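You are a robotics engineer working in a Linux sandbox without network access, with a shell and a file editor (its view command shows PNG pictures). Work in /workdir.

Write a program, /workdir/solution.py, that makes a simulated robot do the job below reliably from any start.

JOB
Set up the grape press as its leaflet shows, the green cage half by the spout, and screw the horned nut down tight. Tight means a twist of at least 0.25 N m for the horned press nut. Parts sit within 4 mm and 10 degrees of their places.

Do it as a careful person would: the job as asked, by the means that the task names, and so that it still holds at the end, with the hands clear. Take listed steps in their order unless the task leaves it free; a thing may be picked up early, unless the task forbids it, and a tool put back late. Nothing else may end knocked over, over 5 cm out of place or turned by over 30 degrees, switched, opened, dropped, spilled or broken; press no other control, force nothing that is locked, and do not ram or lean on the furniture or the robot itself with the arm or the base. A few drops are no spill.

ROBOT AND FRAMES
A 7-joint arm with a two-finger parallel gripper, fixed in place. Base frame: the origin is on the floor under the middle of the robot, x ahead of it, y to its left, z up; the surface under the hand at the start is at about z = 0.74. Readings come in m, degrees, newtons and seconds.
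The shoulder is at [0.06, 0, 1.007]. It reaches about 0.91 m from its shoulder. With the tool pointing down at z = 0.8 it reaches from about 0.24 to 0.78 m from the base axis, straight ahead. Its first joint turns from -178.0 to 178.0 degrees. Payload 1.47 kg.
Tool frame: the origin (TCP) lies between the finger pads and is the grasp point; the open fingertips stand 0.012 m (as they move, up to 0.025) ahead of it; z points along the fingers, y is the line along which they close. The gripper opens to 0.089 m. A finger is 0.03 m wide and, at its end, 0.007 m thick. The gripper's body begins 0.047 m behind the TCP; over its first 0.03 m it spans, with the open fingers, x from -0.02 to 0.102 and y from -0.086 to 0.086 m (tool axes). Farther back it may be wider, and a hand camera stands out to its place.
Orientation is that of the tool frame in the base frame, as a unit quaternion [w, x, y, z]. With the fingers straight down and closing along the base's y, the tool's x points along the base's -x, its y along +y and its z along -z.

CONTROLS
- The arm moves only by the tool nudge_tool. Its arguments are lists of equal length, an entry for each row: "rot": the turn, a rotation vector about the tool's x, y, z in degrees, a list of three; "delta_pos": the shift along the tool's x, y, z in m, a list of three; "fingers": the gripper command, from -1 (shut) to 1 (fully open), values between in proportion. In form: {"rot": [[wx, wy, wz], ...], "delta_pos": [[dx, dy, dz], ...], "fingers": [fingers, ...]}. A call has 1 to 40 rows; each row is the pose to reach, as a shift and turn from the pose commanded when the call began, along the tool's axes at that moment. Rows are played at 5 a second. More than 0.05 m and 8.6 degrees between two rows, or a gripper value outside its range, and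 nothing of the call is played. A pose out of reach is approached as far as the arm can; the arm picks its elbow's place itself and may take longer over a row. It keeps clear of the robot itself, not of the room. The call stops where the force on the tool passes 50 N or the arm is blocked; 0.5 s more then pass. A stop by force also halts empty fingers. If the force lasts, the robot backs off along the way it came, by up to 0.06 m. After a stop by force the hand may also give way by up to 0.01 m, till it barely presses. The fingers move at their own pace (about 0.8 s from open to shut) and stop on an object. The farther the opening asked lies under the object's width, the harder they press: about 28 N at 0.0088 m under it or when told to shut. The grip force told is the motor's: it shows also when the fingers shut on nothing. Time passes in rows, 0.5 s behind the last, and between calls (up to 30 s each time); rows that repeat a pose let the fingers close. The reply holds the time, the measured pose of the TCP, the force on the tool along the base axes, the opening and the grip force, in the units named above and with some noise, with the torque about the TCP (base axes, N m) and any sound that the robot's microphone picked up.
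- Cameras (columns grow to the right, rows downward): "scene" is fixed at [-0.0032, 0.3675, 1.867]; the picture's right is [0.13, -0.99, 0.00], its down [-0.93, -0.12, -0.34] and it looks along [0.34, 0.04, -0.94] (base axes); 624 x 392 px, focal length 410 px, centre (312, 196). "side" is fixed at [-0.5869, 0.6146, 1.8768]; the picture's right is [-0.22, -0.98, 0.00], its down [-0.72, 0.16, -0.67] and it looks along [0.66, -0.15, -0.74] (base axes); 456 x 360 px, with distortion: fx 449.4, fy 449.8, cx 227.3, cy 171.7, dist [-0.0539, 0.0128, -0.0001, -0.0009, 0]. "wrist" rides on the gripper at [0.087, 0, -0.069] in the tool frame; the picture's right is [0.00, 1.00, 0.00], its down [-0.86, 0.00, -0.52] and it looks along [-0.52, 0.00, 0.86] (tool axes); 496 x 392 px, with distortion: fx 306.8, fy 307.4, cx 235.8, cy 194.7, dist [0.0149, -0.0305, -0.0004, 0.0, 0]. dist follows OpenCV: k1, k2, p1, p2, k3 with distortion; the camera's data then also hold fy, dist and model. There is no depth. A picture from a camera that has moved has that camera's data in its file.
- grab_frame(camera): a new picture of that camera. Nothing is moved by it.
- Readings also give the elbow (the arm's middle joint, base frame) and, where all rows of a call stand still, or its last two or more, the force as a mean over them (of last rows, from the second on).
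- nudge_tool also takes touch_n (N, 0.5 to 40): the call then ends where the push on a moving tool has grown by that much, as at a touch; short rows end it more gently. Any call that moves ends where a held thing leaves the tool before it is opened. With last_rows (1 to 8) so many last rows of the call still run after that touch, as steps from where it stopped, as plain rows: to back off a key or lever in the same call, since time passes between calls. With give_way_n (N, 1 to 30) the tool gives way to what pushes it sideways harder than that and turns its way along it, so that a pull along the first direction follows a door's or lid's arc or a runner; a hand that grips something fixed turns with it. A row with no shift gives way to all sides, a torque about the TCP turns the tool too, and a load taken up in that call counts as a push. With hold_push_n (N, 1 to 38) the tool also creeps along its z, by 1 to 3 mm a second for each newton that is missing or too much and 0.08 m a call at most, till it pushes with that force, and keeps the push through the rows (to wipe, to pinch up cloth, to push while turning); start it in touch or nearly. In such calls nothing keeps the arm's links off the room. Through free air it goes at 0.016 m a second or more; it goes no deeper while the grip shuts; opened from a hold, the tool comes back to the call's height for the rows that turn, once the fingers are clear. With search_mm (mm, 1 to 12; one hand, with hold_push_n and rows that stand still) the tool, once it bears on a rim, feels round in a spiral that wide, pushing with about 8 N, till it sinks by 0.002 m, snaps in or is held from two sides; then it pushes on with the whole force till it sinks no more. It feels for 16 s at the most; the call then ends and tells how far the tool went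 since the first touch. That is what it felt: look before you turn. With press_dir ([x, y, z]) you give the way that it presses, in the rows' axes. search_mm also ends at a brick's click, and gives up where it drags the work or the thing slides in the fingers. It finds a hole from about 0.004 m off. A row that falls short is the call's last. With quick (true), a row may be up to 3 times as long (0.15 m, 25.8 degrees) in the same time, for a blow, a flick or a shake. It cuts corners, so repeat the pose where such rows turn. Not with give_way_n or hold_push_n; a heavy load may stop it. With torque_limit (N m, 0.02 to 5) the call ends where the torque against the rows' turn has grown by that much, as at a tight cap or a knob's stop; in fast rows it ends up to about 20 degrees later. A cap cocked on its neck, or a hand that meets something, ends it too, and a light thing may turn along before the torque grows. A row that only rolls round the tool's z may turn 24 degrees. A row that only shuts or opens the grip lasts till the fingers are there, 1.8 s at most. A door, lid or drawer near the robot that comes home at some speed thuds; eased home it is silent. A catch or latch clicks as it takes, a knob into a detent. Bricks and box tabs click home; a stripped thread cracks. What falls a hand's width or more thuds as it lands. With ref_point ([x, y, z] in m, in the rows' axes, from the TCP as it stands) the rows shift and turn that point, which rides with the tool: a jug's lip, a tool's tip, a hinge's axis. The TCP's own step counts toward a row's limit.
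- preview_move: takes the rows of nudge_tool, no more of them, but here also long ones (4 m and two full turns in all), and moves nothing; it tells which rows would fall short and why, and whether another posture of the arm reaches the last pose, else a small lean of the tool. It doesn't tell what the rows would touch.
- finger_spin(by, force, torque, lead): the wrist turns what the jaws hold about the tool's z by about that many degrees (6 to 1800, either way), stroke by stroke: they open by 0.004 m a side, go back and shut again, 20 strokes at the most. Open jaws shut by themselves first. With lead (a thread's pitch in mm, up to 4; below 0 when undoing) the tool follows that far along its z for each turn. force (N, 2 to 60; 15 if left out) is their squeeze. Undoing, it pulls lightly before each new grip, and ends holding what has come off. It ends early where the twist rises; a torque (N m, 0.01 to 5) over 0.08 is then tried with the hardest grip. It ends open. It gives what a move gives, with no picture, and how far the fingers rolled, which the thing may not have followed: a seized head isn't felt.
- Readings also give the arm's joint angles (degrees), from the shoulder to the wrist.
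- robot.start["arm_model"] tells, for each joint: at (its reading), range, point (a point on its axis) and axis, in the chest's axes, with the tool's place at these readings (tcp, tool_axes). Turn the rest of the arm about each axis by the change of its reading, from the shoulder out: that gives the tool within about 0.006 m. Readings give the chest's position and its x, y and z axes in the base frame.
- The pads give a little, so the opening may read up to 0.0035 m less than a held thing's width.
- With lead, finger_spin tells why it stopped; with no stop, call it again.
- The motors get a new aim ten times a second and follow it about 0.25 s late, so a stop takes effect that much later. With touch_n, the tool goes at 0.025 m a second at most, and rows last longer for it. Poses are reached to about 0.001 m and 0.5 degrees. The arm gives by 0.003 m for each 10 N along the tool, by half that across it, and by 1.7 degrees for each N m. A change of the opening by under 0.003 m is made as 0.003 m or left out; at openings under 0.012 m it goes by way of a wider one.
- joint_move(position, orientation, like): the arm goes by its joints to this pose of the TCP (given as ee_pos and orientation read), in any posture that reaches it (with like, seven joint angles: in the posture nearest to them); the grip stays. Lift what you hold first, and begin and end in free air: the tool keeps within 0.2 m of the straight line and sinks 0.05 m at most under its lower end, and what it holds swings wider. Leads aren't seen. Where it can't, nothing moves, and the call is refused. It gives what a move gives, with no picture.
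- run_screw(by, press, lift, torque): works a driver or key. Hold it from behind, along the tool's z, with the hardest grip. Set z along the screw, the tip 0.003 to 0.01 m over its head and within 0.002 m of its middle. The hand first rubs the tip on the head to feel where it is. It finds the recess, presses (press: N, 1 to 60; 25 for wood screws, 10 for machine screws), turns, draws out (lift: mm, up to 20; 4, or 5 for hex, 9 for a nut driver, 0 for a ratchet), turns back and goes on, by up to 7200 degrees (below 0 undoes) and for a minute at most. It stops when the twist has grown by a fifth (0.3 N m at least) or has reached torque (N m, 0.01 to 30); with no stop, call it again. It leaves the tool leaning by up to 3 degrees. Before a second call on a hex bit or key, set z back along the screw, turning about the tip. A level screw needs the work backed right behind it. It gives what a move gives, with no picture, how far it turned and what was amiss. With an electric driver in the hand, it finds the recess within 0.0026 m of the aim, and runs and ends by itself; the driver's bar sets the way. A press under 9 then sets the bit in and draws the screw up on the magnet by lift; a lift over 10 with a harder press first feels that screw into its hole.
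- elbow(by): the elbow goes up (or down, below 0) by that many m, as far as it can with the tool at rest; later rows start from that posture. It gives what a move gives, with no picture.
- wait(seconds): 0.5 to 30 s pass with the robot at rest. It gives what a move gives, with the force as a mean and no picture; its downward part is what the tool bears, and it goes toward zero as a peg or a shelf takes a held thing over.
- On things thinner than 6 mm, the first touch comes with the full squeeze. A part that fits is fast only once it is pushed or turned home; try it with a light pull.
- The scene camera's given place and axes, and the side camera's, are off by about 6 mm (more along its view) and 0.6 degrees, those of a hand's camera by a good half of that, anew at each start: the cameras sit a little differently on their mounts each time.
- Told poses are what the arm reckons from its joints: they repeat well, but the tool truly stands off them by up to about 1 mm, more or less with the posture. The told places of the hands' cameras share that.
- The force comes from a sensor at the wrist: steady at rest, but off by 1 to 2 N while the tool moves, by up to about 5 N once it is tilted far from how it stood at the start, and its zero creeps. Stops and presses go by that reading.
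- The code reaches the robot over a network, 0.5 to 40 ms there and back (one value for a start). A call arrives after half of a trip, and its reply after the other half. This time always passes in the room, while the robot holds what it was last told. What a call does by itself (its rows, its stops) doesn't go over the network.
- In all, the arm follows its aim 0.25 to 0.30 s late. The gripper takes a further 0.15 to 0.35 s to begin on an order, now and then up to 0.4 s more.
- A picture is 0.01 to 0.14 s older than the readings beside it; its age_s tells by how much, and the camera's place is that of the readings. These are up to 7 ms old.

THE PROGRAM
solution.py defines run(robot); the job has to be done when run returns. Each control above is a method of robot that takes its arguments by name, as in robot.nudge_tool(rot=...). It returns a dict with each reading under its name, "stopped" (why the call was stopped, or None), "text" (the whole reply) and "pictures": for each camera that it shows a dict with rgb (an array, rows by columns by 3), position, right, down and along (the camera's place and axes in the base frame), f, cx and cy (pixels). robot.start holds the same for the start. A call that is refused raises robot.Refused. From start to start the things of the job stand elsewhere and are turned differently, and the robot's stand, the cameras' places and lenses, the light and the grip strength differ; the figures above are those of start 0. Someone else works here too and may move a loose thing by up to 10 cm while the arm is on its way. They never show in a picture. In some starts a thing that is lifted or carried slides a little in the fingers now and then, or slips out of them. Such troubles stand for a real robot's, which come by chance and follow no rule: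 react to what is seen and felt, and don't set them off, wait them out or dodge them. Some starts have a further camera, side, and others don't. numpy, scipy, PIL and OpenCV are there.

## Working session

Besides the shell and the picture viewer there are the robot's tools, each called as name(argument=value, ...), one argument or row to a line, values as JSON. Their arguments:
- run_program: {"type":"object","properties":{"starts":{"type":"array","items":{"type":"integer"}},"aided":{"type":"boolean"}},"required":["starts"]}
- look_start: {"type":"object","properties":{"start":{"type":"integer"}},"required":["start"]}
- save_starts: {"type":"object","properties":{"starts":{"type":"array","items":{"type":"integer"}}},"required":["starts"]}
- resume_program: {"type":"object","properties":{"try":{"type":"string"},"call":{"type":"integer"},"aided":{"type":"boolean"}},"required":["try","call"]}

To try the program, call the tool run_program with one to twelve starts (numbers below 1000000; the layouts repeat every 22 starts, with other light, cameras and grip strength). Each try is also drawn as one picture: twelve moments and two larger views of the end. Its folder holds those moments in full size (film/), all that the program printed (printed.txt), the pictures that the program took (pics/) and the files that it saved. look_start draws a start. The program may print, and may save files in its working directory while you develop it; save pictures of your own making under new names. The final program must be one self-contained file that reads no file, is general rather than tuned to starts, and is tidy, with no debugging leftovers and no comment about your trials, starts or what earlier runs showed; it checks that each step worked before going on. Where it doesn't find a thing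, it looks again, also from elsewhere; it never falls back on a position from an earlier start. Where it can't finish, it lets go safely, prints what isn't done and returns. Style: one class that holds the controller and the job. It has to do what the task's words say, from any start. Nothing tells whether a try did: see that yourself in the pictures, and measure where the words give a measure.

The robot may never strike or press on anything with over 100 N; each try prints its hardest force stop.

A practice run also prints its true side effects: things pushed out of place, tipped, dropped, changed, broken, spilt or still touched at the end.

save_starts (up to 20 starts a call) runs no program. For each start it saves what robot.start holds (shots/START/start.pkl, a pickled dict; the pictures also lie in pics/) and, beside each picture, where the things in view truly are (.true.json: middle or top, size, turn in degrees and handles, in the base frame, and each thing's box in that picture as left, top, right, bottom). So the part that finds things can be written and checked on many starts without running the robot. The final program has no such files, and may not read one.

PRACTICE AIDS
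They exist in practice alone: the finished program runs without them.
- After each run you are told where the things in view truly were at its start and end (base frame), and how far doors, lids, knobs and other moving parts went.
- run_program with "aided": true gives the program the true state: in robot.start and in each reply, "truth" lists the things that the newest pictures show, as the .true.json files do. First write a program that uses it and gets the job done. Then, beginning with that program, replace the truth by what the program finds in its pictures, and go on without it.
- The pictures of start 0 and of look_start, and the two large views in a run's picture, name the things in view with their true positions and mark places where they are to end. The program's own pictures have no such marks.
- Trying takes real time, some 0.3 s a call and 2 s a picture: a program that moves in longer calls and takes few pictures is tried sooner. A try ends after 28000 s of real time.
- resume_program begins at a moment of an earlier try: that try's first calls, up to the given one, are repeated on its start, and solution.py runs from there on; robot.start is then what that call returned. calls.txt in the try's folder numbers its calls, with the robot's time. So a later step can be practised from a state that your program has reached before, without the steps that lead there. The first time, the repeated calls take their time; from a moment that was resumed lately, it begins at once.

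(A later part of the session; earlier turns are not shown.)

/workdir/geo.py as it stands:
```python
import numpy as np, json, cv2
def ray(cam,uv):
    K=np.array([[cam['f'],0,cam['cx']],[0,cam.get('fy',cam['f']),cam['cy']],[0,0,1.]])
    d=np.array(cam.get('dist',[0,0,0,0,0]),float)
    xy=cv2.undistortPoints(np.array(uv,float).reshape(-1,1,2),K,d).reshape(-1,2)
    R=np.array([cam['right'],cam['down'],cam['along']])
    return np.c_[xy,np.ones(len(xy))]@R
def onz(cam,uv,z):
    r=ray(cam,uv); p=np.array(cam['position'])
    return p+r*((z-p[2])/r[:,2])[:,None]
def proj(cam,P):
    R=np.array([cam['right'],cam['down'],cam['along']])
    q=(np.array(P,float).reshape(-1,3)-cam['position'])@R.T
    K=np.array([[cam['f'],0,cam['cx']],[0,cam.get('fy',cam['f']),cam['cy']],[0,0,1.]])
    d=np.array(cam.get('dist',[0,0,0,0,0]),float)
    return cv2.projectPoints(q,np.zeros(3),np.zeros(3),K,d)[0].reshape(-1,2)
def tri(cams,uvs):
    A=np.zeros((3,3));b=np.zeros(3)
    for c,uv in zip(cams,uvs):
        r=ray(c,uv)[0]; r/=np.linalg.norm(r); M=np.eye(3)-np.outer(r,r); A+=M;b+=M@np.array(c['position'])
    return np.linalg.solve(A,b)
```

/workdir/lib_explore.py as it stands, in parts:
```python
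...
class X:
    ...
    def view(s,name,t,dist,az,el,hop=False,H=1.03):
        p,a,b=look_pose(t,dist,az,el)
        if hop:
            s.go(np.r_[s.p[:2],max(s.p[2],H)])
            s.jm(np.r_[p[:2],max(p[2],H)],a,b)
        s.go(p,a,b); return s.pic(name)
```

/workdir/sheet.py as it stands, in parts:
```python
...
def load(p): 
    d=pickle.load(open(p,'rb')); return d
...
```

View /workdir/v/a.png

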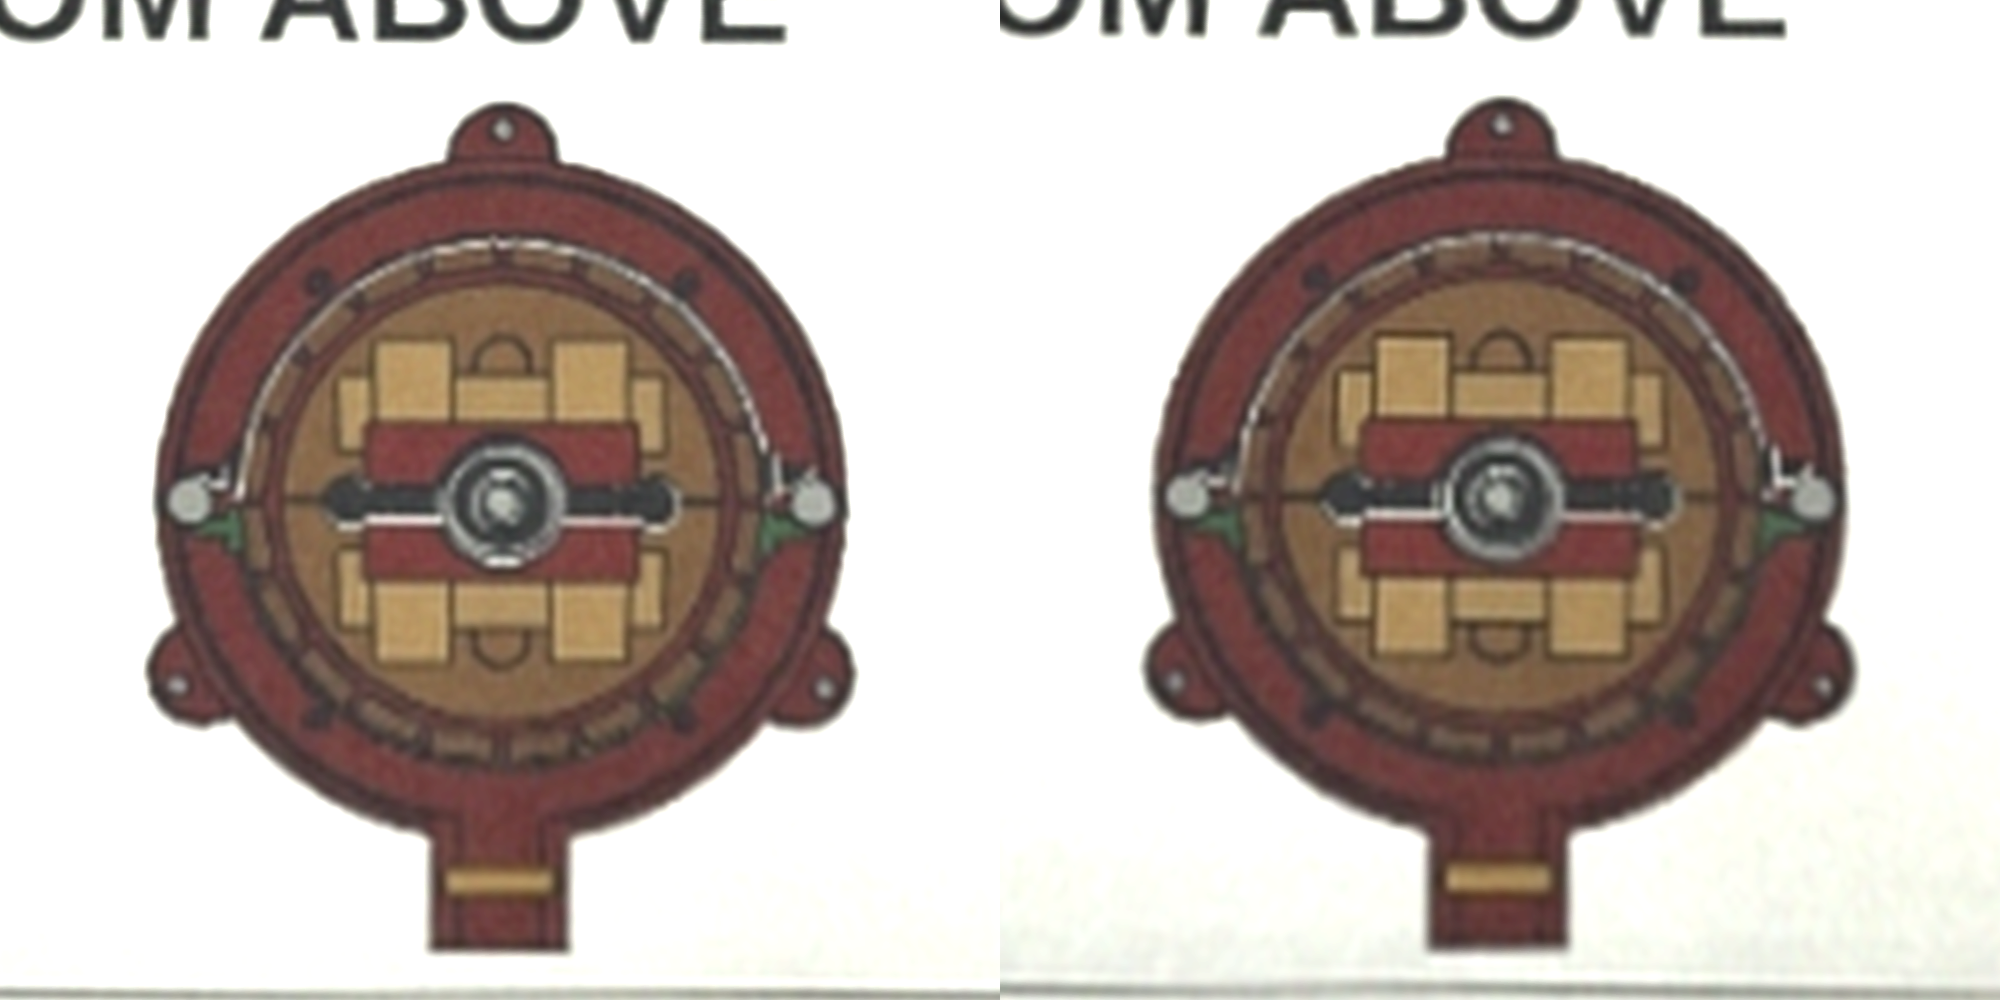

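```bash
cd /workdir; cat > ba.py <<'E'
from geo import *
import pickle,glob,os
from scipy.optimize import least_squares
from scipy.spatial.transform import Rotation as Rot
names=[f for r in ('006','007') for f in sorted(glob.glob(f'runs/{r}_start7/*.pkl')) if 'leaf2' not in f]
cams=[pickle.load(open(f,'rb')) for f in names]
sift=cv2.SIFT_create(contrastThreshold=0.02)
F=[]
for c in cams:
    g=cv2.resize(cv2.cvtColor(c['rgb'],cv2.COLOR_RGB2GRAY),None,fx=2,fy=2,interpolation=cv2.INTER_CUBIC)
    m=np.full(g.shape,255,np.uint8); m[490:,:260]=0; m[490:,690:]=0
    k,d=sift.detectAndCompute(g,m); F.append(((np.array([p.pt for p in k])-.5)/2-0.125,d))
M=[]
def nrm(c,uv):
    K=np.array([[c['f'],0,c['cx']],[0,c['fy'],c['cy']],[0,0,1.]])
    return np.c_[cv2.undistortPoints(uv.reshape(-1,1,2),K,np.array(c['dist'])).reshape(-1,2),np.ones(len(uv))]
Rs=np.array([np.c_[c['right'],c['down'],c['along']] for c in cams]);Ps=np.array([c['position'] for c in cams])
for a in range(len(cams)):
    for b in range(a):
        if np.linalg.norm(Ps[a]-Ps[b])<0.03: continue
        mm=[(m.queryIdx,m.trainIdx) for m,n in cv2.BFMatcher().knnMatch(F[a][1],F[b][1],k=2) if m.distance<0.75*n.distance]
        if not mm: continue
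        mm=np.array(mm);ra=nrm(cams[a],F[a][0][mm[:,0]]);rb=nrm(cams[b],F[b][0][mm[:,1]])
        for u,v in zip(ra,rb): M.append((a,b,*u,*v))
M=np.array(M);A=M[:,0].astype(int);B=M[:,1].astype(int)
def res(x,full=False):
    dR=Rot.from_rotvec(x[3:]).as_matrix()
    P=Ps+Rs@x[:3];R=Rs@dR
    u=np.einsum('nij,nj->ni',R[A],M[:,2:5]);v=np.einsum('nij,nj->ni',R[B],M[:,5:8])
    u/=np.linalg.norm(u,axis=1)[:,None];v/=np.linalg.norm(v,axis=1)[:,None]
    t=P[B]-P[A];n=np.cross(u,v);nn=np.linalg.norm(n,axis=1)
    s=np.einsum('ni,ni->n',np.cross(t,v),n)/nn**2;s2=np.einsum('ni,ni->n',np.cross(t,u),n)/nn**2
    e=np.einsum('ni,ni->n',t,n)/nn/(abs(s)+abs(s2))*307
    if full: return e,P[A]+u*s[:,None],s,s2
    return e
e,X,s,s2=res(np.zeros(6),True);ok=(abs(e)<6)&(s>0.1)&(s2>0.1)&(X[:,2]>0.72)&(X[:,2]<1.0)
M,A,B=M[ok],A[ok],B[ok];print(len(M))
x=np.zeros(6)
for sc in (2,1,0.5): x=least_squares(res,x,loss='cauchy',f_scale=sc,x_scale=[1e-3]*3+[3e-3]*3).x;print(x[:3]*1e3,np.degrees(x[3:]),np.median(abs(res(x))))
np.save('delta7.npy',x)
E
python3 ba.py
```

```text
3978
[-0.57232422  0.46272694 -2.13576061] [0.15116712 0.2375363  0.37553076] 0.20789419742246562
[-0.47889689  0.49691981 -2.1025067 ] [0.16053321 0.22419457 0.38363872] 0.20726240944562485
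[-0.3787238   0.48013551 -2.11252314] [0.16217513 0.21154053 0.38193595] 0.20607922949463
```

```bash
cd /workdir; cat > m7.py <<'E'
from geo import *
import pickle
from scipy.spatial.transform import Rotation as Rot
import os
def load(n,x=None):
    f=[f for f in (f'runs/006_start7/{n}.pkl',f'runs/007_start7/{n}.pkl') if os.path.exists(f)][0]
    c=pickle.load(open(f,'rb')); x=np.load('delta7.npy') if x is None else x
    R=np.c_[c['right'],c['down'],c['along']]
    c['position']=c['position']+R@x[:3]; R=R@Rot.from_rotvec(x[3:]).as_matrix()
    c['right'],c['down'],c['along']=R.T
    return c
def ortho(c,ctr,z,half,s=0.0002,yaw=0,grid=0.01):
    n=int(2*half/s);g=(np.arange(n)-n/2)*s
    Y,X=np.meshgrid(-g,-g);cs,sn=np.cos(np.radians(yaw)),np.sin(np.radians(yaw))
    uv=proj(c,np.c_[ctr[0]+cs*X.ravel()-sn*Y.ravel(),ctr[1]+sn*X.ravel()+cs*Y.ravel(),np.full(X.size,z)]).reshape(n,n,2).astype(np.float32)
    o=cv2.remap(c['rgb'],uv[...,0],uv[...,1],cv2.INTER_CUBIC)[...,::-1].copy()
    o=np.clip(255*(o/255.)**0.7,0,255).astype(np.uint8)
    for k in range(-int(half/grid),int(half/grid)+1):
        p=int(round(n/2-k*grid/s))
        for j in range(-int(half/grid),int(half/grid)+1):
            q=int(round(n/2-j*grid/s)); cv2.drawMarker(o,(p,q),(0,255,255) if k*j else (0,0,255),cv2.MARKER_CROSS,5)
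        cv2.putText(o,'%d'%round(k*grid*1e3),(p-8,12),0,0.35,(0,255,255));cv2.putText(o,'%d'%round(k*grid*1e3),(0,p+4),0,0.35,(0,255,255))
    return o
def T(*a):
    cs=[load(n) for n,_,_ in a];uv=[((u+.5)/1.3-.5,(v+.5)/1.3-.5) for _,u,v in a]
    P=tri(cs,uv);return np.round(P,4),[round(float(np.linalg.norm(proj(c,P)[0]-q)),1) for c,q in zip(cs,uv)]
E
python3 - <<'E'
import sys;sys.path.insert(0,'/workdir')
import os;os.chdir('/workdir')
from m7 import *
print('spindle top',T(('base0',343,279),('base1',986-645,387),('base2',1584-1290,400),('base4',991-645,862-510)))
print('stud',T(('base0',267,198),('base1',905-645,191),('base4',882-645,772-510)))
print('stud',T(('base0',391,342),('spout1',869-645,79),('spout0',113,233),('spout2',1490-1290,46)))
print('spout corner top',T(('spout1',1031-645,152),('spout0',255,129),('spout3',252,632-510)))
print('spout corner top',T(('spout1',1033-645,248),('spout0',344,181),('spout2',1680-1290,250)))
print('spout floor corner',T(('spout1',1026-645,172),('spout0',276,139),('spout2',1679-1290,174)))
print('pin',T(('rack0',935-645,762-510),('rack1',1583-1290,816-510),('rack3',953-645,1386-1020)))
print('rack corner',T(('rack0',1075-645,717-510),('rack1',1726-1290,718-510),('rack3',904-645,1243-1020)))
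print('rack corner',T(('rack0',823-645,718-510),('rack1',1468-1290,718-510)))
print('nut ball',T(('nut0',983-645,677-510),('nut1',1524-1290,771-510),('nut2',337,1245-1020)))
print('nut ball',T(('nut0',959-645,919-510),('nut1',1725-1290,784-510),('nut2',311,1367-1020)))
print('nut top',T(('nut0',970-645,796-510),('nut1',1626-1290,764-510),('nut2',321,1303-1020)))
print('plate corner',T(('plate0',1480-1290,233),('plate1',385,806-510)))
print('plate top',T(('plate0',1596-1290,250),('plate1',309,778-510)))
print('green lug',T(('green0',797-645,1180-1020),('green1',1418-1290,1210-1020)))
print('green lug',T(('green0',1130-645,1237-1020),('green1',1783-1290,1262-1020)))
E
```

```text
spindle top (array([ 0.5296, -0.0013,  0.922 ]), [0.2, 0.8, 0.5, 0.9])
stud (array([0.5965, 0.0564, 0.7792]), [0.2, 0.4, 0.5])
stud (array([ 0.4613, -0.0576,  0.7795]), [0.7, 0.2, 1.5, 0.9])
spout corner top (array([ 0.3885, -0.0226,  0.7802]), [2.4, 3.1, 2.6])
spout corner top (array([0.3894, 0.02  , 0.7906]), [0.2, 1.0, 0.9])
spout floor corner (array([ 0.3906, -0.0127,  0.7854]), [2.1, 3.1, 2.2])
pin (array([ 0.3547, -0.2936,  0.8173]), [0.4, 1.2, 1.7])
rack corner (array([ 0.3783, -0.3674,  0.7697]), [1.6, 4.4, 3.0])
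rack corner (array([ 0.3785, -0.2328,  0.7706]), [0.3, 0.3])
nut ball (array([0.3774, 0.3827, 0.772 ]), [0.7, 1.1, 0.7])
nut ball (array([0.3675, 0.2892, 0.7718]), [1.0, 1.2, 0.4])
nut top (array([0.3724, 0.3358, 0.763 ]), [1.1, 1.2, 0.4])
plate corner (array([0.3013, 0.1661, 0.7481]), [2.9, 2.3])
plate top (array([0.3313, 0.2043, 0.7601]), [1.5, 1.3])
green lug (array([0.5324, 0.3391, 0.8054]), [0.3, 0.3])
green lug (array([0.4992, 0.1496, 0.8044]), [0.0, 0.0])
```

```bash
cd /workdir; python3 - <<'E'
from m7 import *
a=[ortho(load('spout1'),(0.41,0.0),0.79,0.04,0.000125,grid=0.005),ortho(load('spout2'),(0.41,0.0),0.79,0.04,0.000125,grid=0.005),ortho(load('spout3'),(0.41,0.0),0.79,0.04,0.000125,grid=0.005)]
b=[ortho(load('rack0'),(0.355,-0.345),0.795,0.04,0.000125,grid=0.005),ortho(load('rack2'),(0.355,-0.345),0.795,0.04,0.000125,grid=0.005),ortho(load('rack1'),(0.355,-0.32),0.795,0.04,0.000125,grid=0.005)]
c=[ortho(load('plate0'),(0.3313,0.2043),0.76,0.04,0.000125,-9,grid=0.005),ortho(load('nut0'),(0.3724,0.3358),0.763,0.04,0.000125,grid=0.005),ortho(load('sleeve0'),(0.309,-0.095),0.8,0.04,0.000125,grid=0.005)]
cv2.imwrite('v/a.png',np.vstack([np.hstack(a),np.hstack(b),np.hstack(c)]))
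E
```

```text
(no output)
```

View /workdir/v/a.png

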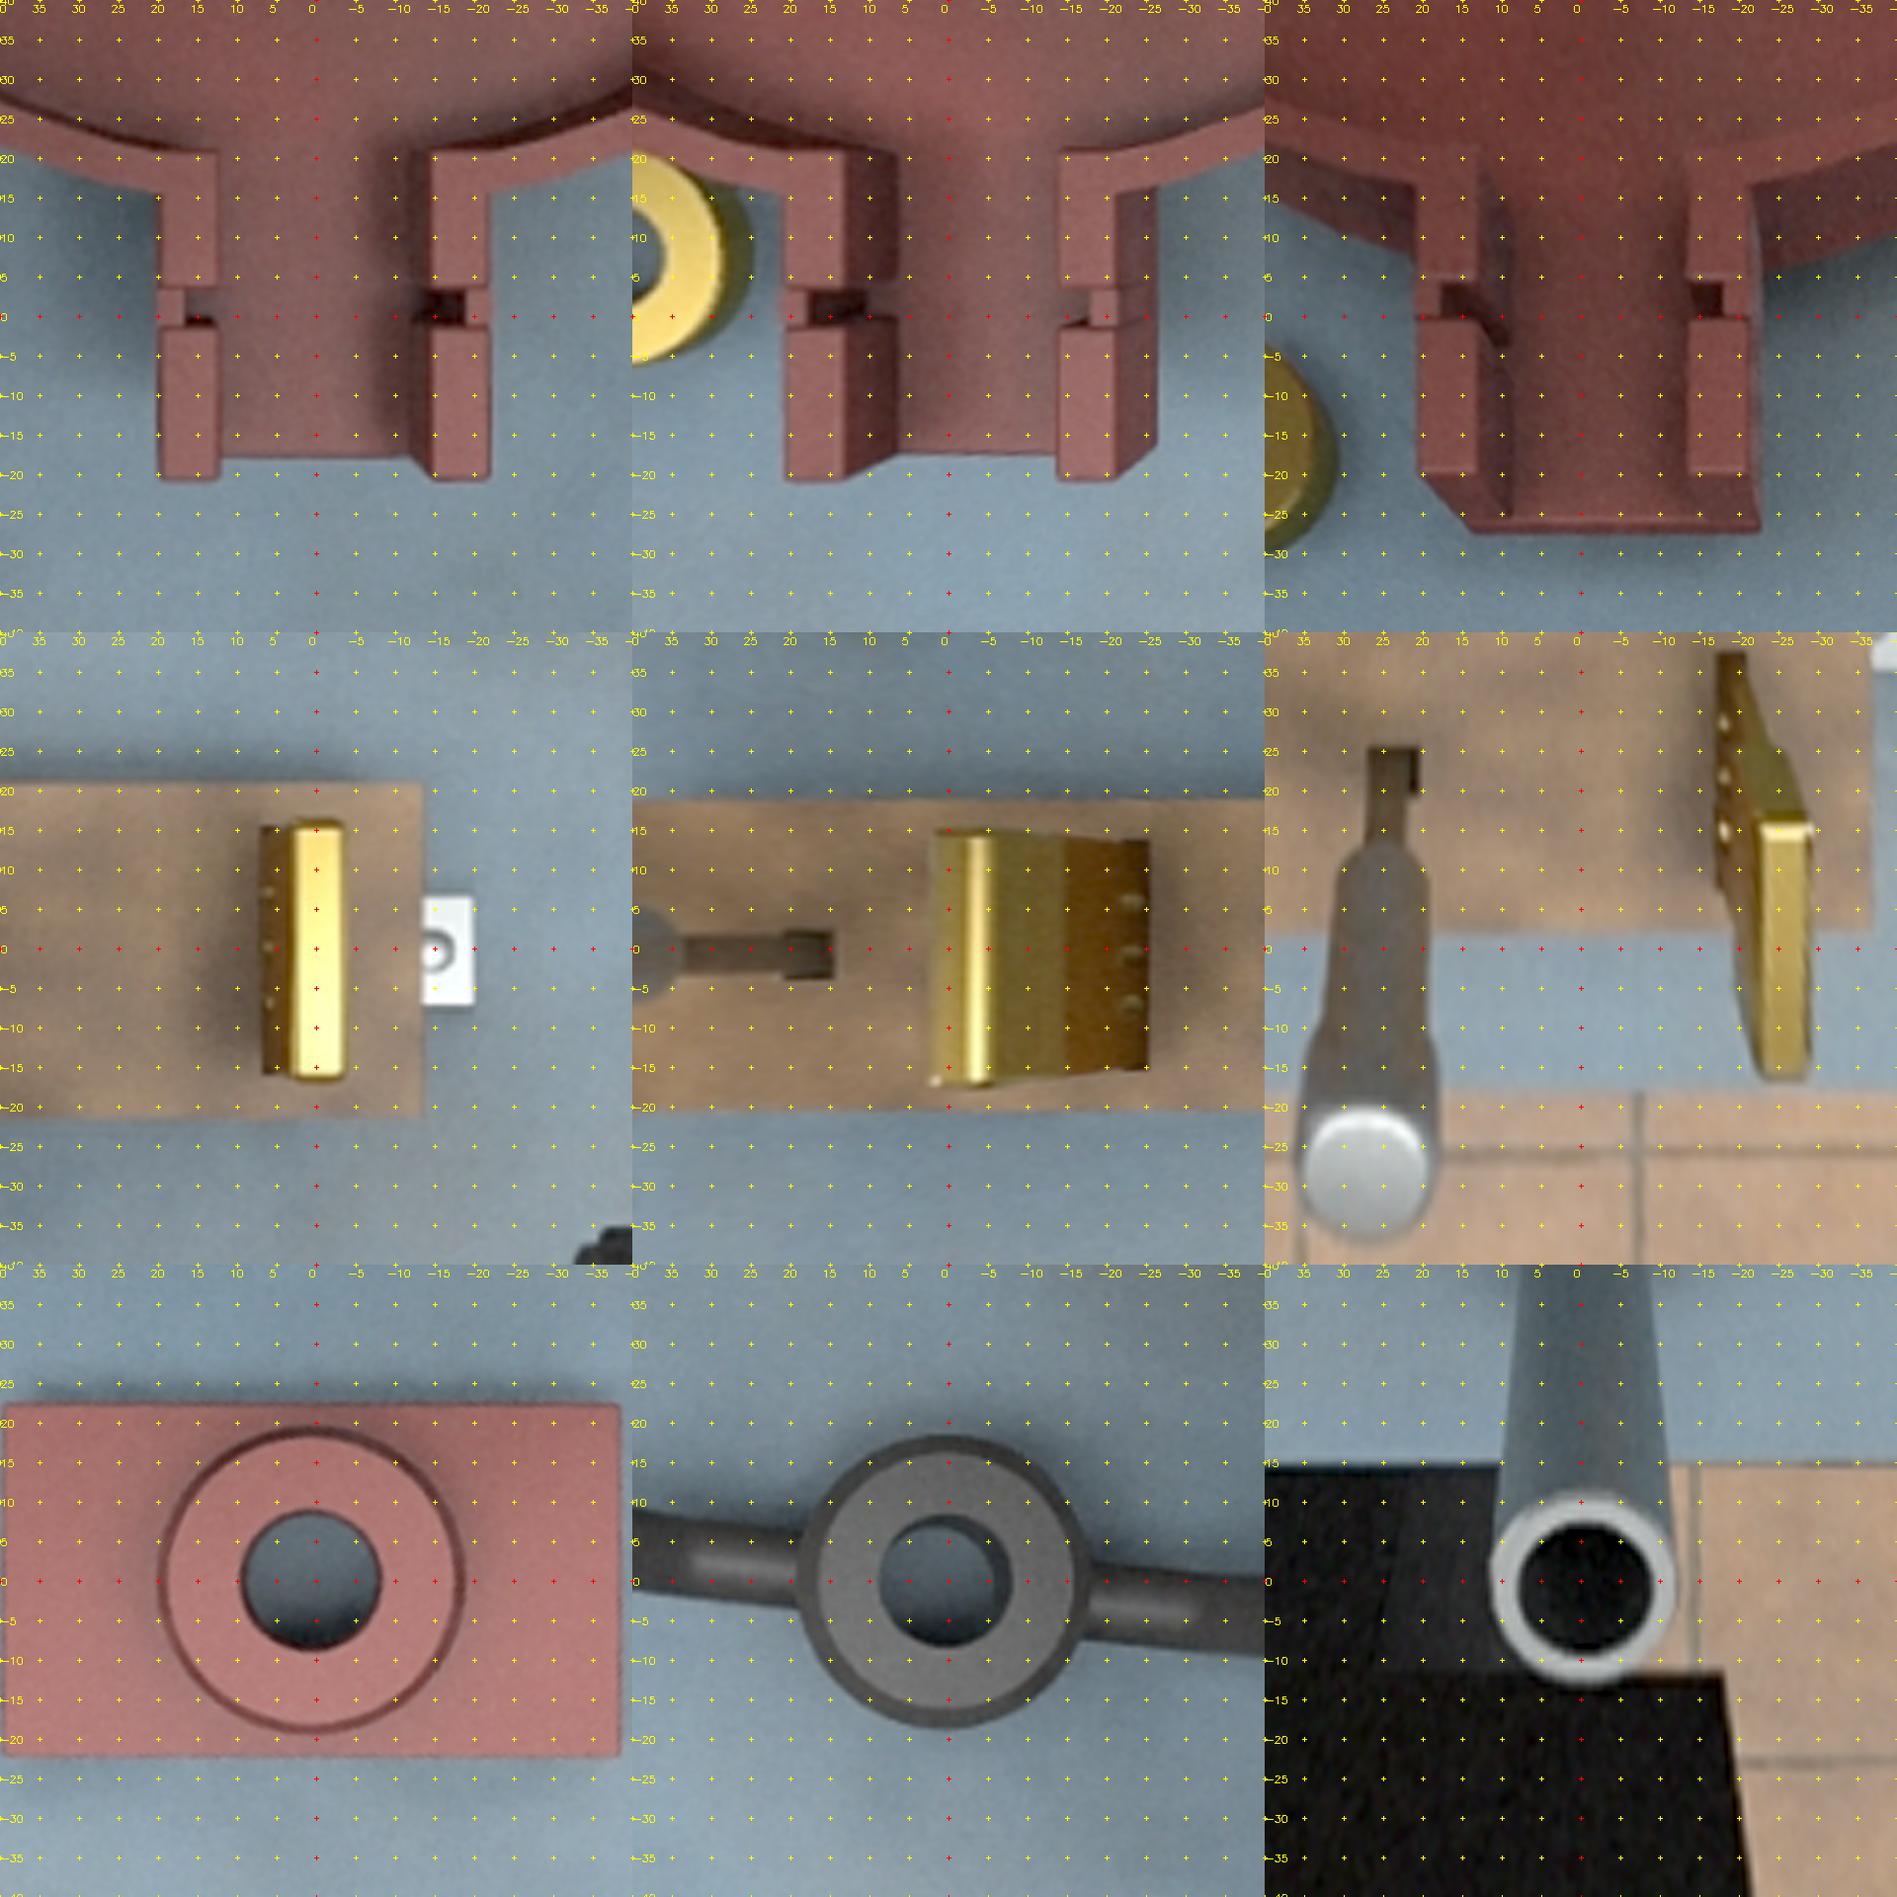

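```bash
cd /workdir; cat > core.py <<'E'
from types import SimpleNamespace as Bag

import cv2
import numpy as np
from scipy.spatial import ConvexHull
from scipy.spatial.transform import Rotation

MM = 0.001

def frame(p=(0, 0, 0), yaw=0.0, pitch=0.0, roll=0.0):
    T = np.eye(4)
    T[:3, :3] = Rotation.from_euler('ZYX', [yaw, pitch, roll], degrees=True).as_matrix()
    T[:3, 3] = p
    return T

def twist(x):
    T = np.eye(4)
    T[:3, :3] = Rotation.from_rotvec(x[3:6], degrees=True).as_matrix()
    T[:3, 3] = x[:3]
    return T
inv = np.linalg.inv
def apply(T, points):
    return np.asarray(points) @ T[:3, :3].T + T[:3, 3]

def unit(v):
    return v / (np.linalg.norm(v, axis=-1, keepdims=True) + 1e-12)

def polar(r, degrees, z=0.0, at=(0, 0)):
    a = np.radians(np.atleast_1d(degrees))
    return np.c_[at[0] + r * np.cos(a), at[1] + r * np.sin(a), np.full(len(a), z)]

COUNTS = None
def count(length):
    n = max(1, int(round(length / 3)))
    if COUNTS is not None:
        if COUNTS['rec']: COUNTS['n'].append(n)
        else:
            n = COUNTS['n'][COUNTS['i']]; COUNTS['i'] += 1
    return n

def line(p, q, r=0.0):
    p, q = np.array(p, float), np.array(q, float)
    n = count(np.linalg.norm(q - p))
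    t = (np.arange(n)[:, None] + 0.5) / n
    return [('edge', np.c_[p + t * (q - p), np.tile(unit(q - p), (n, 1)), np.full(n, r)])]

def path(points, closed=True):
    points = list(points)
    ends = points[1:] + points[:1] if closed else points[1:]
    return [piece for p, q in zip(points, ends) for piece in line(p, q)]

def arc(r, z, at=(0, 0), span=(0, 360)):
    n = max(count(r * np.radians(span[1] - span[0])), (span[1] - span[0]) // 25 if span == (0, 360) else 1)
    a = span[0] + (np.arange(n) + 0.5) / n * (span[1] - span[0])
    return [('edge', np.c_[polar(r, a, z, at), polar(1, a + 90), np.zeros(n)])]

def solid(points):
    return [('solid', np.array(points, float))]

def rod(p, q, r):
    return line(p, q, r) + line(p, q, -r)

def ball(c, r):
    axes = polar(1, np.arange(0, 360, 30))
    return [('edge', np.c_[np.tile(c, (12, 1)), axes, np.full(12, r)])]

def drum_solid(r, z0, z1, at=(0, 0), span=(0, 360)):
    a = np.linspace(span[0], span[1], 25)
    return solid(np.r_[polar(r, a, z0, at), polar(r, a, z1, at)])

def drum(r, z0, z1, at=(0, 0)):
    return arc(r, z0, at) + arc(r, z1, at) + rod((*at, z0), (*at, z1), r) + drum_solid(r, z0, z1, at)

def box(x, y, z, yaw=0.0):
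    T = frame(yaw=yaw)
    low, top = (apply(T, [(x[0], y[0], h), (x[1], y[0], h), (x[1], y[1], h), (x[0], y[1], h)]) for h in z)
    posts = [piece for p, q in zip(low, top) for piece in line(p, q)]
    return path(low) + path(top) + posts + solid(np.r_[low, top])

def shape(pieces, solids=True):
    edges = np.vstack([a for kind, a in pieces if kind == 'edge'] or [np.zeros((0,7))]) * [MM, MM, MM, 1, 1, 1, MM]
    hulls = [np.unique(ConvexHull(a * MM).equations.round(6), axis=0) for kind, a in pieces if kind == 'solid' and solids]
    return Bag(edges=edges, hulls=hulls)

def hidden(points, eye, hulls, margin=0.4 * MM):
    out = np.zeros(len(points), bool)
    for planes in hulls:
        near = points @ planes[:, :3].T + planes[:, 3] + margin
        far = planes[:, :3] @ eye + planes[:, 3] + margin
        t = near / (near - far + 1e-12)
        enter = np.where(near > 0, np.where(far > 0, 2.0, t), 0.0).max(1)
        leave = np.where((near <= 0) & (far > 0), t, 1.0).min(1)
        out |= enter < leave
    return out

def project(view, q):
    x, y = (q[:, :2] / np.maximum(q[:, 2:], 0.01)).T
    k1, k2, p1, p2, k3 = view.dist
    s = np.minimum(x * x + y * y, 2.0)
    g = 1 + s * (k1 + s * (k2 + s * k3))
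    return np.c_[x * g + 2 * p1 * x * y + p2 * (s + 2 * x * x), y * g + p1 * (s + 2 * y * y) + 2 * p2 * x * y] * view.focal + view.centre

def outline(edges, T):
    """camera-frame points and tangents"""
    c, a = apply(T, edges[:, :3]), edges[:, 3:6] @ T[:3, :3].T
    return c + edges[:, 6:] * unit(np.cross(a, c)), a

def sample(image, uv):
    uv = uv.astype(np.float32)
    return cv2.remap(image, uv[..., 0], uv[..., 1], cv2.INTER_LINEAR, borderMode=cv2.BORDER_REPLICATE)

def make_view(d):
    rgb = cv2.GaussianBlur(d['rgb'].astype(np.float32), (0, 0), 0.7)
    mix = np.array([[0.3, 0.5, 0.2], [0.8, -0.8, 0], [0.35, 0.35, -0.7]], np.float32)
    T = np.eye(4)
    T[:3, :3] = Rotation.from_matrix(np.c_[d['right'], d['down'], d['along']]).as_matrix()
    T[:3, 3] = d['position']
    return Bag(rgb=rgb, tone=rgb @ mix.T, told=T, focal=np.array([d['f'], d.get('fy', d['f'])]), centre=np.array([d['cx'], d['cy']]), dist=d.get('dist', np.zeros(5)), width=d.get('width', 0.0889), raw=d['rgb'])

CAM = np.eye(4); CAM[:3, :3] = Rotation.from_matrix(np.c_[[0, 1, 0], [-0.8556, 0, -0.5175], [-0.5175, 0, 0.8556]]).as_matrix(); CAM[:3, 3] = [0.0866, 0, -0.0698]
def tip(width):
    return -0.0299 + 0.055 * np.sqrt(1 - ((width / 2 - 0.009) / 0.055) ** 2)
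def finger_hulls(width):
    h, t = width / 2 / MM, tip(width) / MM
    pieces = []
    for s in (1, -1):
        pieces += solid([(x, s * y, z) for x in (-18, 18) for y, z in ((h - 2, t + 3), (h + 10, t + 3), (h + 20, t - 40), (h - 2, t - 40))])
        pieces += solid([(x, s * y, z) for x in (-20, 20) for y, z in ((h - 2, t - 38), (h + 42, t - 45), (h + 42, t - 90), (0, t - 90))])
    return shape(pieces).hulls

def visible(view, sh, T, others=()):
    q, a = outline(sh.edges, T)
    uv = project(view, q)
    h, w = view.rgb.shape[:2]
    ok = (q[:, 2] > 0.03) & (uv > 4).all(1) & (uv < [w - 5, h - 5]).all(1) & (np.linalg.norm(np.cross(a, unit(q)), axis=1) > 0.15)
    for hulls, U in [(sh.hulls, T), (finger_hulls(view.width), inv(CAM)), *others]:
        B = inv(U)
        ok[ok] = ~hidden(apply(B, q[ok]), B[:3, 3], hulls)
    return ok

def edge_search(view, edges, T, reach):
    q, a = outline(edges, T)
    uv = project(view, q)
    along = unit(project(view, q + a * 1e-4) - uv)
    normal = along[:, ::-1] * [1, -1]
    steps = np.arange(-reach - 1.0, reach + 1.1, 0.5)
    across = uv[:, None] + steps[None, :, None] * normal[:, None]
    tone = sum(sample(view.tone, across + k * along[:, None]) for k in (-1.2, 0, 1.2)) / 3
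    g = np.linalg.norm(tone[:, 2:] - tone[:, :-2], axis=2)
    left, mid, right, s = g[:, :-2], g[:, 1:-1], g[:, 2:], steps[2:-2]
    merit = np.where((mid >= left) & (mid > right), mid ** 2 / (mid ** 2 + 25) * np.sqrt(np.sqrt(mid)) * np.exp(-(s / reach) ** 2 * 1.5), 0)
    i, k = np.arange(len(uv)), merit.argmax(1)
    l, m, r = left[i, k], mid[i, k], right[i, k]
    offset = s[k] + 0.25 * np.clip((r - l) / (2 * m - l - r + 1e-6), -1, 1)
    weight = np.where(merit[i, k] > 0, m ** 2 / (m ** 2 + 25), 0)
    return uv, normal, offset, weight

def refine(scene, spread, reaches=(6, 4, 3, 2, 2), x=None):
    """scene(x) -> [(view, shape, T model->camera, others)]"""
    spread = np.asarray(spread, float)
    x = np.zeros(len(spread)) if x is None else x.copy()
    for reach in reaches:
        items = scene(x)
        masks = [visible(*it) for it in items]
        found = [edge_search(v, s.edges[m], T, reach) for (v, s, T, _), m in zip(items, masks) if m.any()]
        uv, normal, offset, weight = (np.concatenate(a) for a in zip(*found))
        def shift(y):
            p = np.vstack([project(v, outline(s.edges[m], T)[0]) for (v, s, T, _), m in zip(scene(y), masks)])
            return ((p - uv) * normal).sum(1)
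        J = np.array([shift(x + d * 0.01) * 100 for d in np.diag(spread)]).T
        step = np.zeros(len(x))
        for scale in reach * np.array([1.0, 0.5, 0.3, 0.2, 0.2]):
            e = offset - J @ step
            w = weight / (1 + (e / scale) ** 2) ** 2
            step = np.linalg.solve((J.T * w) @ J + np.eye(len(x)), J.T @ (w * offset) - x / spread)
        x = x + step * spread
    support = float(np.mean(weight * (abs(offset - J @ step) < 0.9)))
    cov = np.sqrt(np.diag(inv((J.T * w) @ J + np.eye(len(x))))) * spread
    return x, support, cov

def draw(view, items, f=3, gamma=0.75):
    im = (255 * (view.raw[..., ::-1] / 255.) ** gamma).astype(np.uint8)
    im = cv2.resize(im, None, fx=f, fy=f, interpolation=cv2.INTER_CUBIC)
    for v, s, T, o in items:
        if v is not view: continue
        m = visible(v, s, T, o)
        if not m.any(): continue
        uv, n, off, w = edge_search(v, s.edges[m], T, 2)
        for p, a, b in zip(uv, off, w):
            cv2.circle(im, tuple(int(round(c * 16)) for c in (p + .5) * f - .5), 14, (0, 255, 0) if abs(a) < 0.9 and b > 0.4 else (255, 0, 255), -1, cv2.LINE_AA, 4)
    return im
E
cat > dims.py <<'E'
import core,pickle,os,sys
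from core import *
def V(n):
    f=[f for f in (f'runs/006_start7/{n}.pkl',f'runs/007_start7/{n}.pkl',n) if os.path.exists(f)][0]
    return make_view(pickle.load(open(f,'rb')))
d7=np.load('delta7.npy'); D7=twist(np.r_[d7[:3],np.degrees(d7[3:])])
def fitdims(build,dims,free,names,pose,out=None,cam=False,zfree=0.002,D=None,pv=0.0,reaches=(6,5,4,3,2,2,2),crop=None,f=3,tilt=1e-4,cols=3):
    D=D7 if D is None else D
    views=[V(n) for n in names]
    core.COUNTS={'rec':True,'n':[],'i':0}; base=shape(build(Bag(**dims))); core.COUNTS['rec']=False
    keys=list(free); cache={}
    def sh(x):
        k=tuple(x[12:12+len(keys)])
        if k not in cache:
            core.COUNTS['i']=0; d=dict(dims)
            for a,b in zip(keys,k): d[a]+=b
            cache[k]=shape(build(Bag(**d)))
        return cache[k]
    def scene(x):
        s=sh(x); o=12+len(keys)
        return [(v,s,inv(twist(np.r_[x[o+3*i:o+3*i+3],0,0,0])@v.told@D@twist(x[6:12]))@pose@twist(x[:6]),()) for i,v in enumerate(views)]
    spread=[.005,.005,zfree,tilt,tilt,5]+([.002]*3+[.3]*3 if cam else [1e-7]*6)+[free[k] for k in keys]+[max(pv,1e-7)]*3*len(views)
    x,sup,cov=refine(scene,spread,reaches)
    P=pose@twist(x[:6])
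    print('pose',P[:3,3].round(4),np.degrees(np.arctan2(P[1,0],P[0,0])).round(2),x[3:5].round(2),'support %.2f'%sup,'cam',(x[6:9]*1e3).round(2),x[9:12].round(2))
    print({k:(round(float(dims[k]+x[12+i]),2),round(float(cov[12+i]),2)) for i,k in enumerate(keys)})
    if pv: print((x[12+len(keys):].reshape(-1,3)*1e3).round(2).tolist())
    if out:
        items=scene(x); ims=[]
        for v,s,T,_ in items:
            im=draw(v,items,f)
            if crop:
                c=project(v,apply(T,[s.edges[:,:3].mean(0)]))[0]*f
                a=int(np.clip(c[0]-crop/2,0,im.shape[1]-crop));b=int(np.clip(c[1]-crop/2,0,im.shape[0]-crop)); im=im[b:b+crop,a:a+crop]
            ims.append(im)
        while len(ims)%cols: ims.append(ims[0]*0)
        cv2.imwrite(out,np.vstack([np.hstack(ims[k:k+cols]) for k in range(0,len(ims),cols)]))
    core.COUNTS=None
    return D@twist(x[6:12])
def press(d):
    gap=np.degrees(np.arcsin(d.so/d.ro)); g2=np.degrees(np.arcsin(d.si/d.ri))
    p=arc(d.ro,d.top,span=(gap,360-gap))+arc(d.ri,d.top,span=(g2,360-g2))+arc(d.ri2,d.floor,span=(g2,360-g2))+arc(d.ro2,d.bot,span=(gap,360-gap))
    p+=drum_solid(d.ro-1,d.bot,d.floor)
    for a in np.arange(18,350,12): p+=box((d.ri+.3,d.ro-.3),(-11,11),(d.bot,d.top),a)[-1:]
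    for s in (1,-1):
        p+=path([(104,s*d.so,d.top),(d.end,s*d.so,d.top),(d.end,s*d.si,d.top),(d.s1,s*d.si,d.top),(d.s1,s*d.sy,d.top),(d.s0,s*d.sy,d.top),(d.s0,s*d.si,d.top),(100,s*d.si,d.top)],False)
        p+=line((104,s*d.si,d.floor),(d.end,s*d.si,d.floor))+line((104,s*d.so,d.sb),(d.end,s*d.so,d.sb))+line((d.end,s*d.so,d.sb),(d.end,s*d.so,d.top))+line((d.end,s*d.si,d.floor),(d.end,s*d.si,d.top))
        p+=box((100,d.end),(s*d.si,s*d.so),(d.sb,d.top))[-1:]
    p+=line((d.end,-d.si,d.floor),(d.end,d.si,d.floor))+line((d.end,-d.so,d.sb),(d.end,d.so,d.sb))+box((100,d.end),(-d.so,d.so),(d.sb,d.floor))[-1:]
    p+=arc(d.rt,d.h)+rod((0,0,d.floor),(0,0,70),d.r0)+rod((0,0,80),(0,0,d.h-2),d.r1)+arc(d.r0,d.floor)+drum_solid(7,d.floor,d.h)
    for a in (60,180,300):
        c=polar(d.fr,a)[0,:2]; p+=arc(d.fR,d.fh,c)+arc(d.fR,0,c)+drum_solid(d.fR,0,d.fh,c)
    return p
PD=dict(ro=106,ro2=106,ri=101,ri2=101,top=50,floor=30,bot=26,so=21,si=13.5,end=140,s0=115.6,s1=120.4,sy=17.8,sb=26,rt=6,h=182,r0=7.5,r1=7.5,fr=110,fR=17,fh=4)
if __name__=='__main__':
    D=fitdims(press,PD,{k:2 for k in PD},['base0','base1','base2','base3','base4','base5','spout0','spout1','spout2','spout3','ring0','black1'],frame((0.5296,-0.001,0.74),180),'v/a.png',cam=True,zfree=1e-6,f=1.3,pv=0.0002)
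    np.save('D7.npy',D)
E
time python3 dims.py
```

```text
pose [ 5.294e-01 -7.000e-04  7.400e-01] 179.96 [-0. -0.] support 0.79 cam [-0.41  0.18  0.52] [0.06 0.04 0.09]
{'ro': (105.87, 0.08), 'ro2': (105.89, 1.44), 'ri': (100.73, 0.08), 'ri2': (98.81, 0.09), 'top': (51.08, 0.19), 'floor': (36.2, 0.21), 'bot': (26.17, 1.56), 'so': (20.87, 0.06), 'si': (13.43, 0.06), 'end': (139.9, 0.12), 's0': (115.55, 0.23), 's1': (120.63, 0.21), 'sy': (17.7, 0.14), 'sb': (31.79, 0.27), 'rt': (5.4, 0.13), 'h': (182.09, 0.3), 'r0': (7.72, 0.07), 'r1': (7.78, 0.06), 'fr': (106.04, 0.15), 'fR': (16.77, 0.1), 'fh': (0.52, 0.27)}
[[-0.13, -0.32, -0.05], [0.14, -0.31, -0.31], [-0.29, 0.4, -0.2], [0.29, 0.02, 0.29], [0.28, -0.05, -0.2], [0.18, 0.14, 0.06], [0.35, 0.06, 0.14], [-0.11, 0.21, -0.09], [-0.08, -0.17, -0.16], [-0.3, 0.04, 0.13], [-0.36, -0.14, 0.16], [0.03, 0.11, -0.1]]
real	0m6.625s
user	0m6.879s
sys	0m0.211s
```

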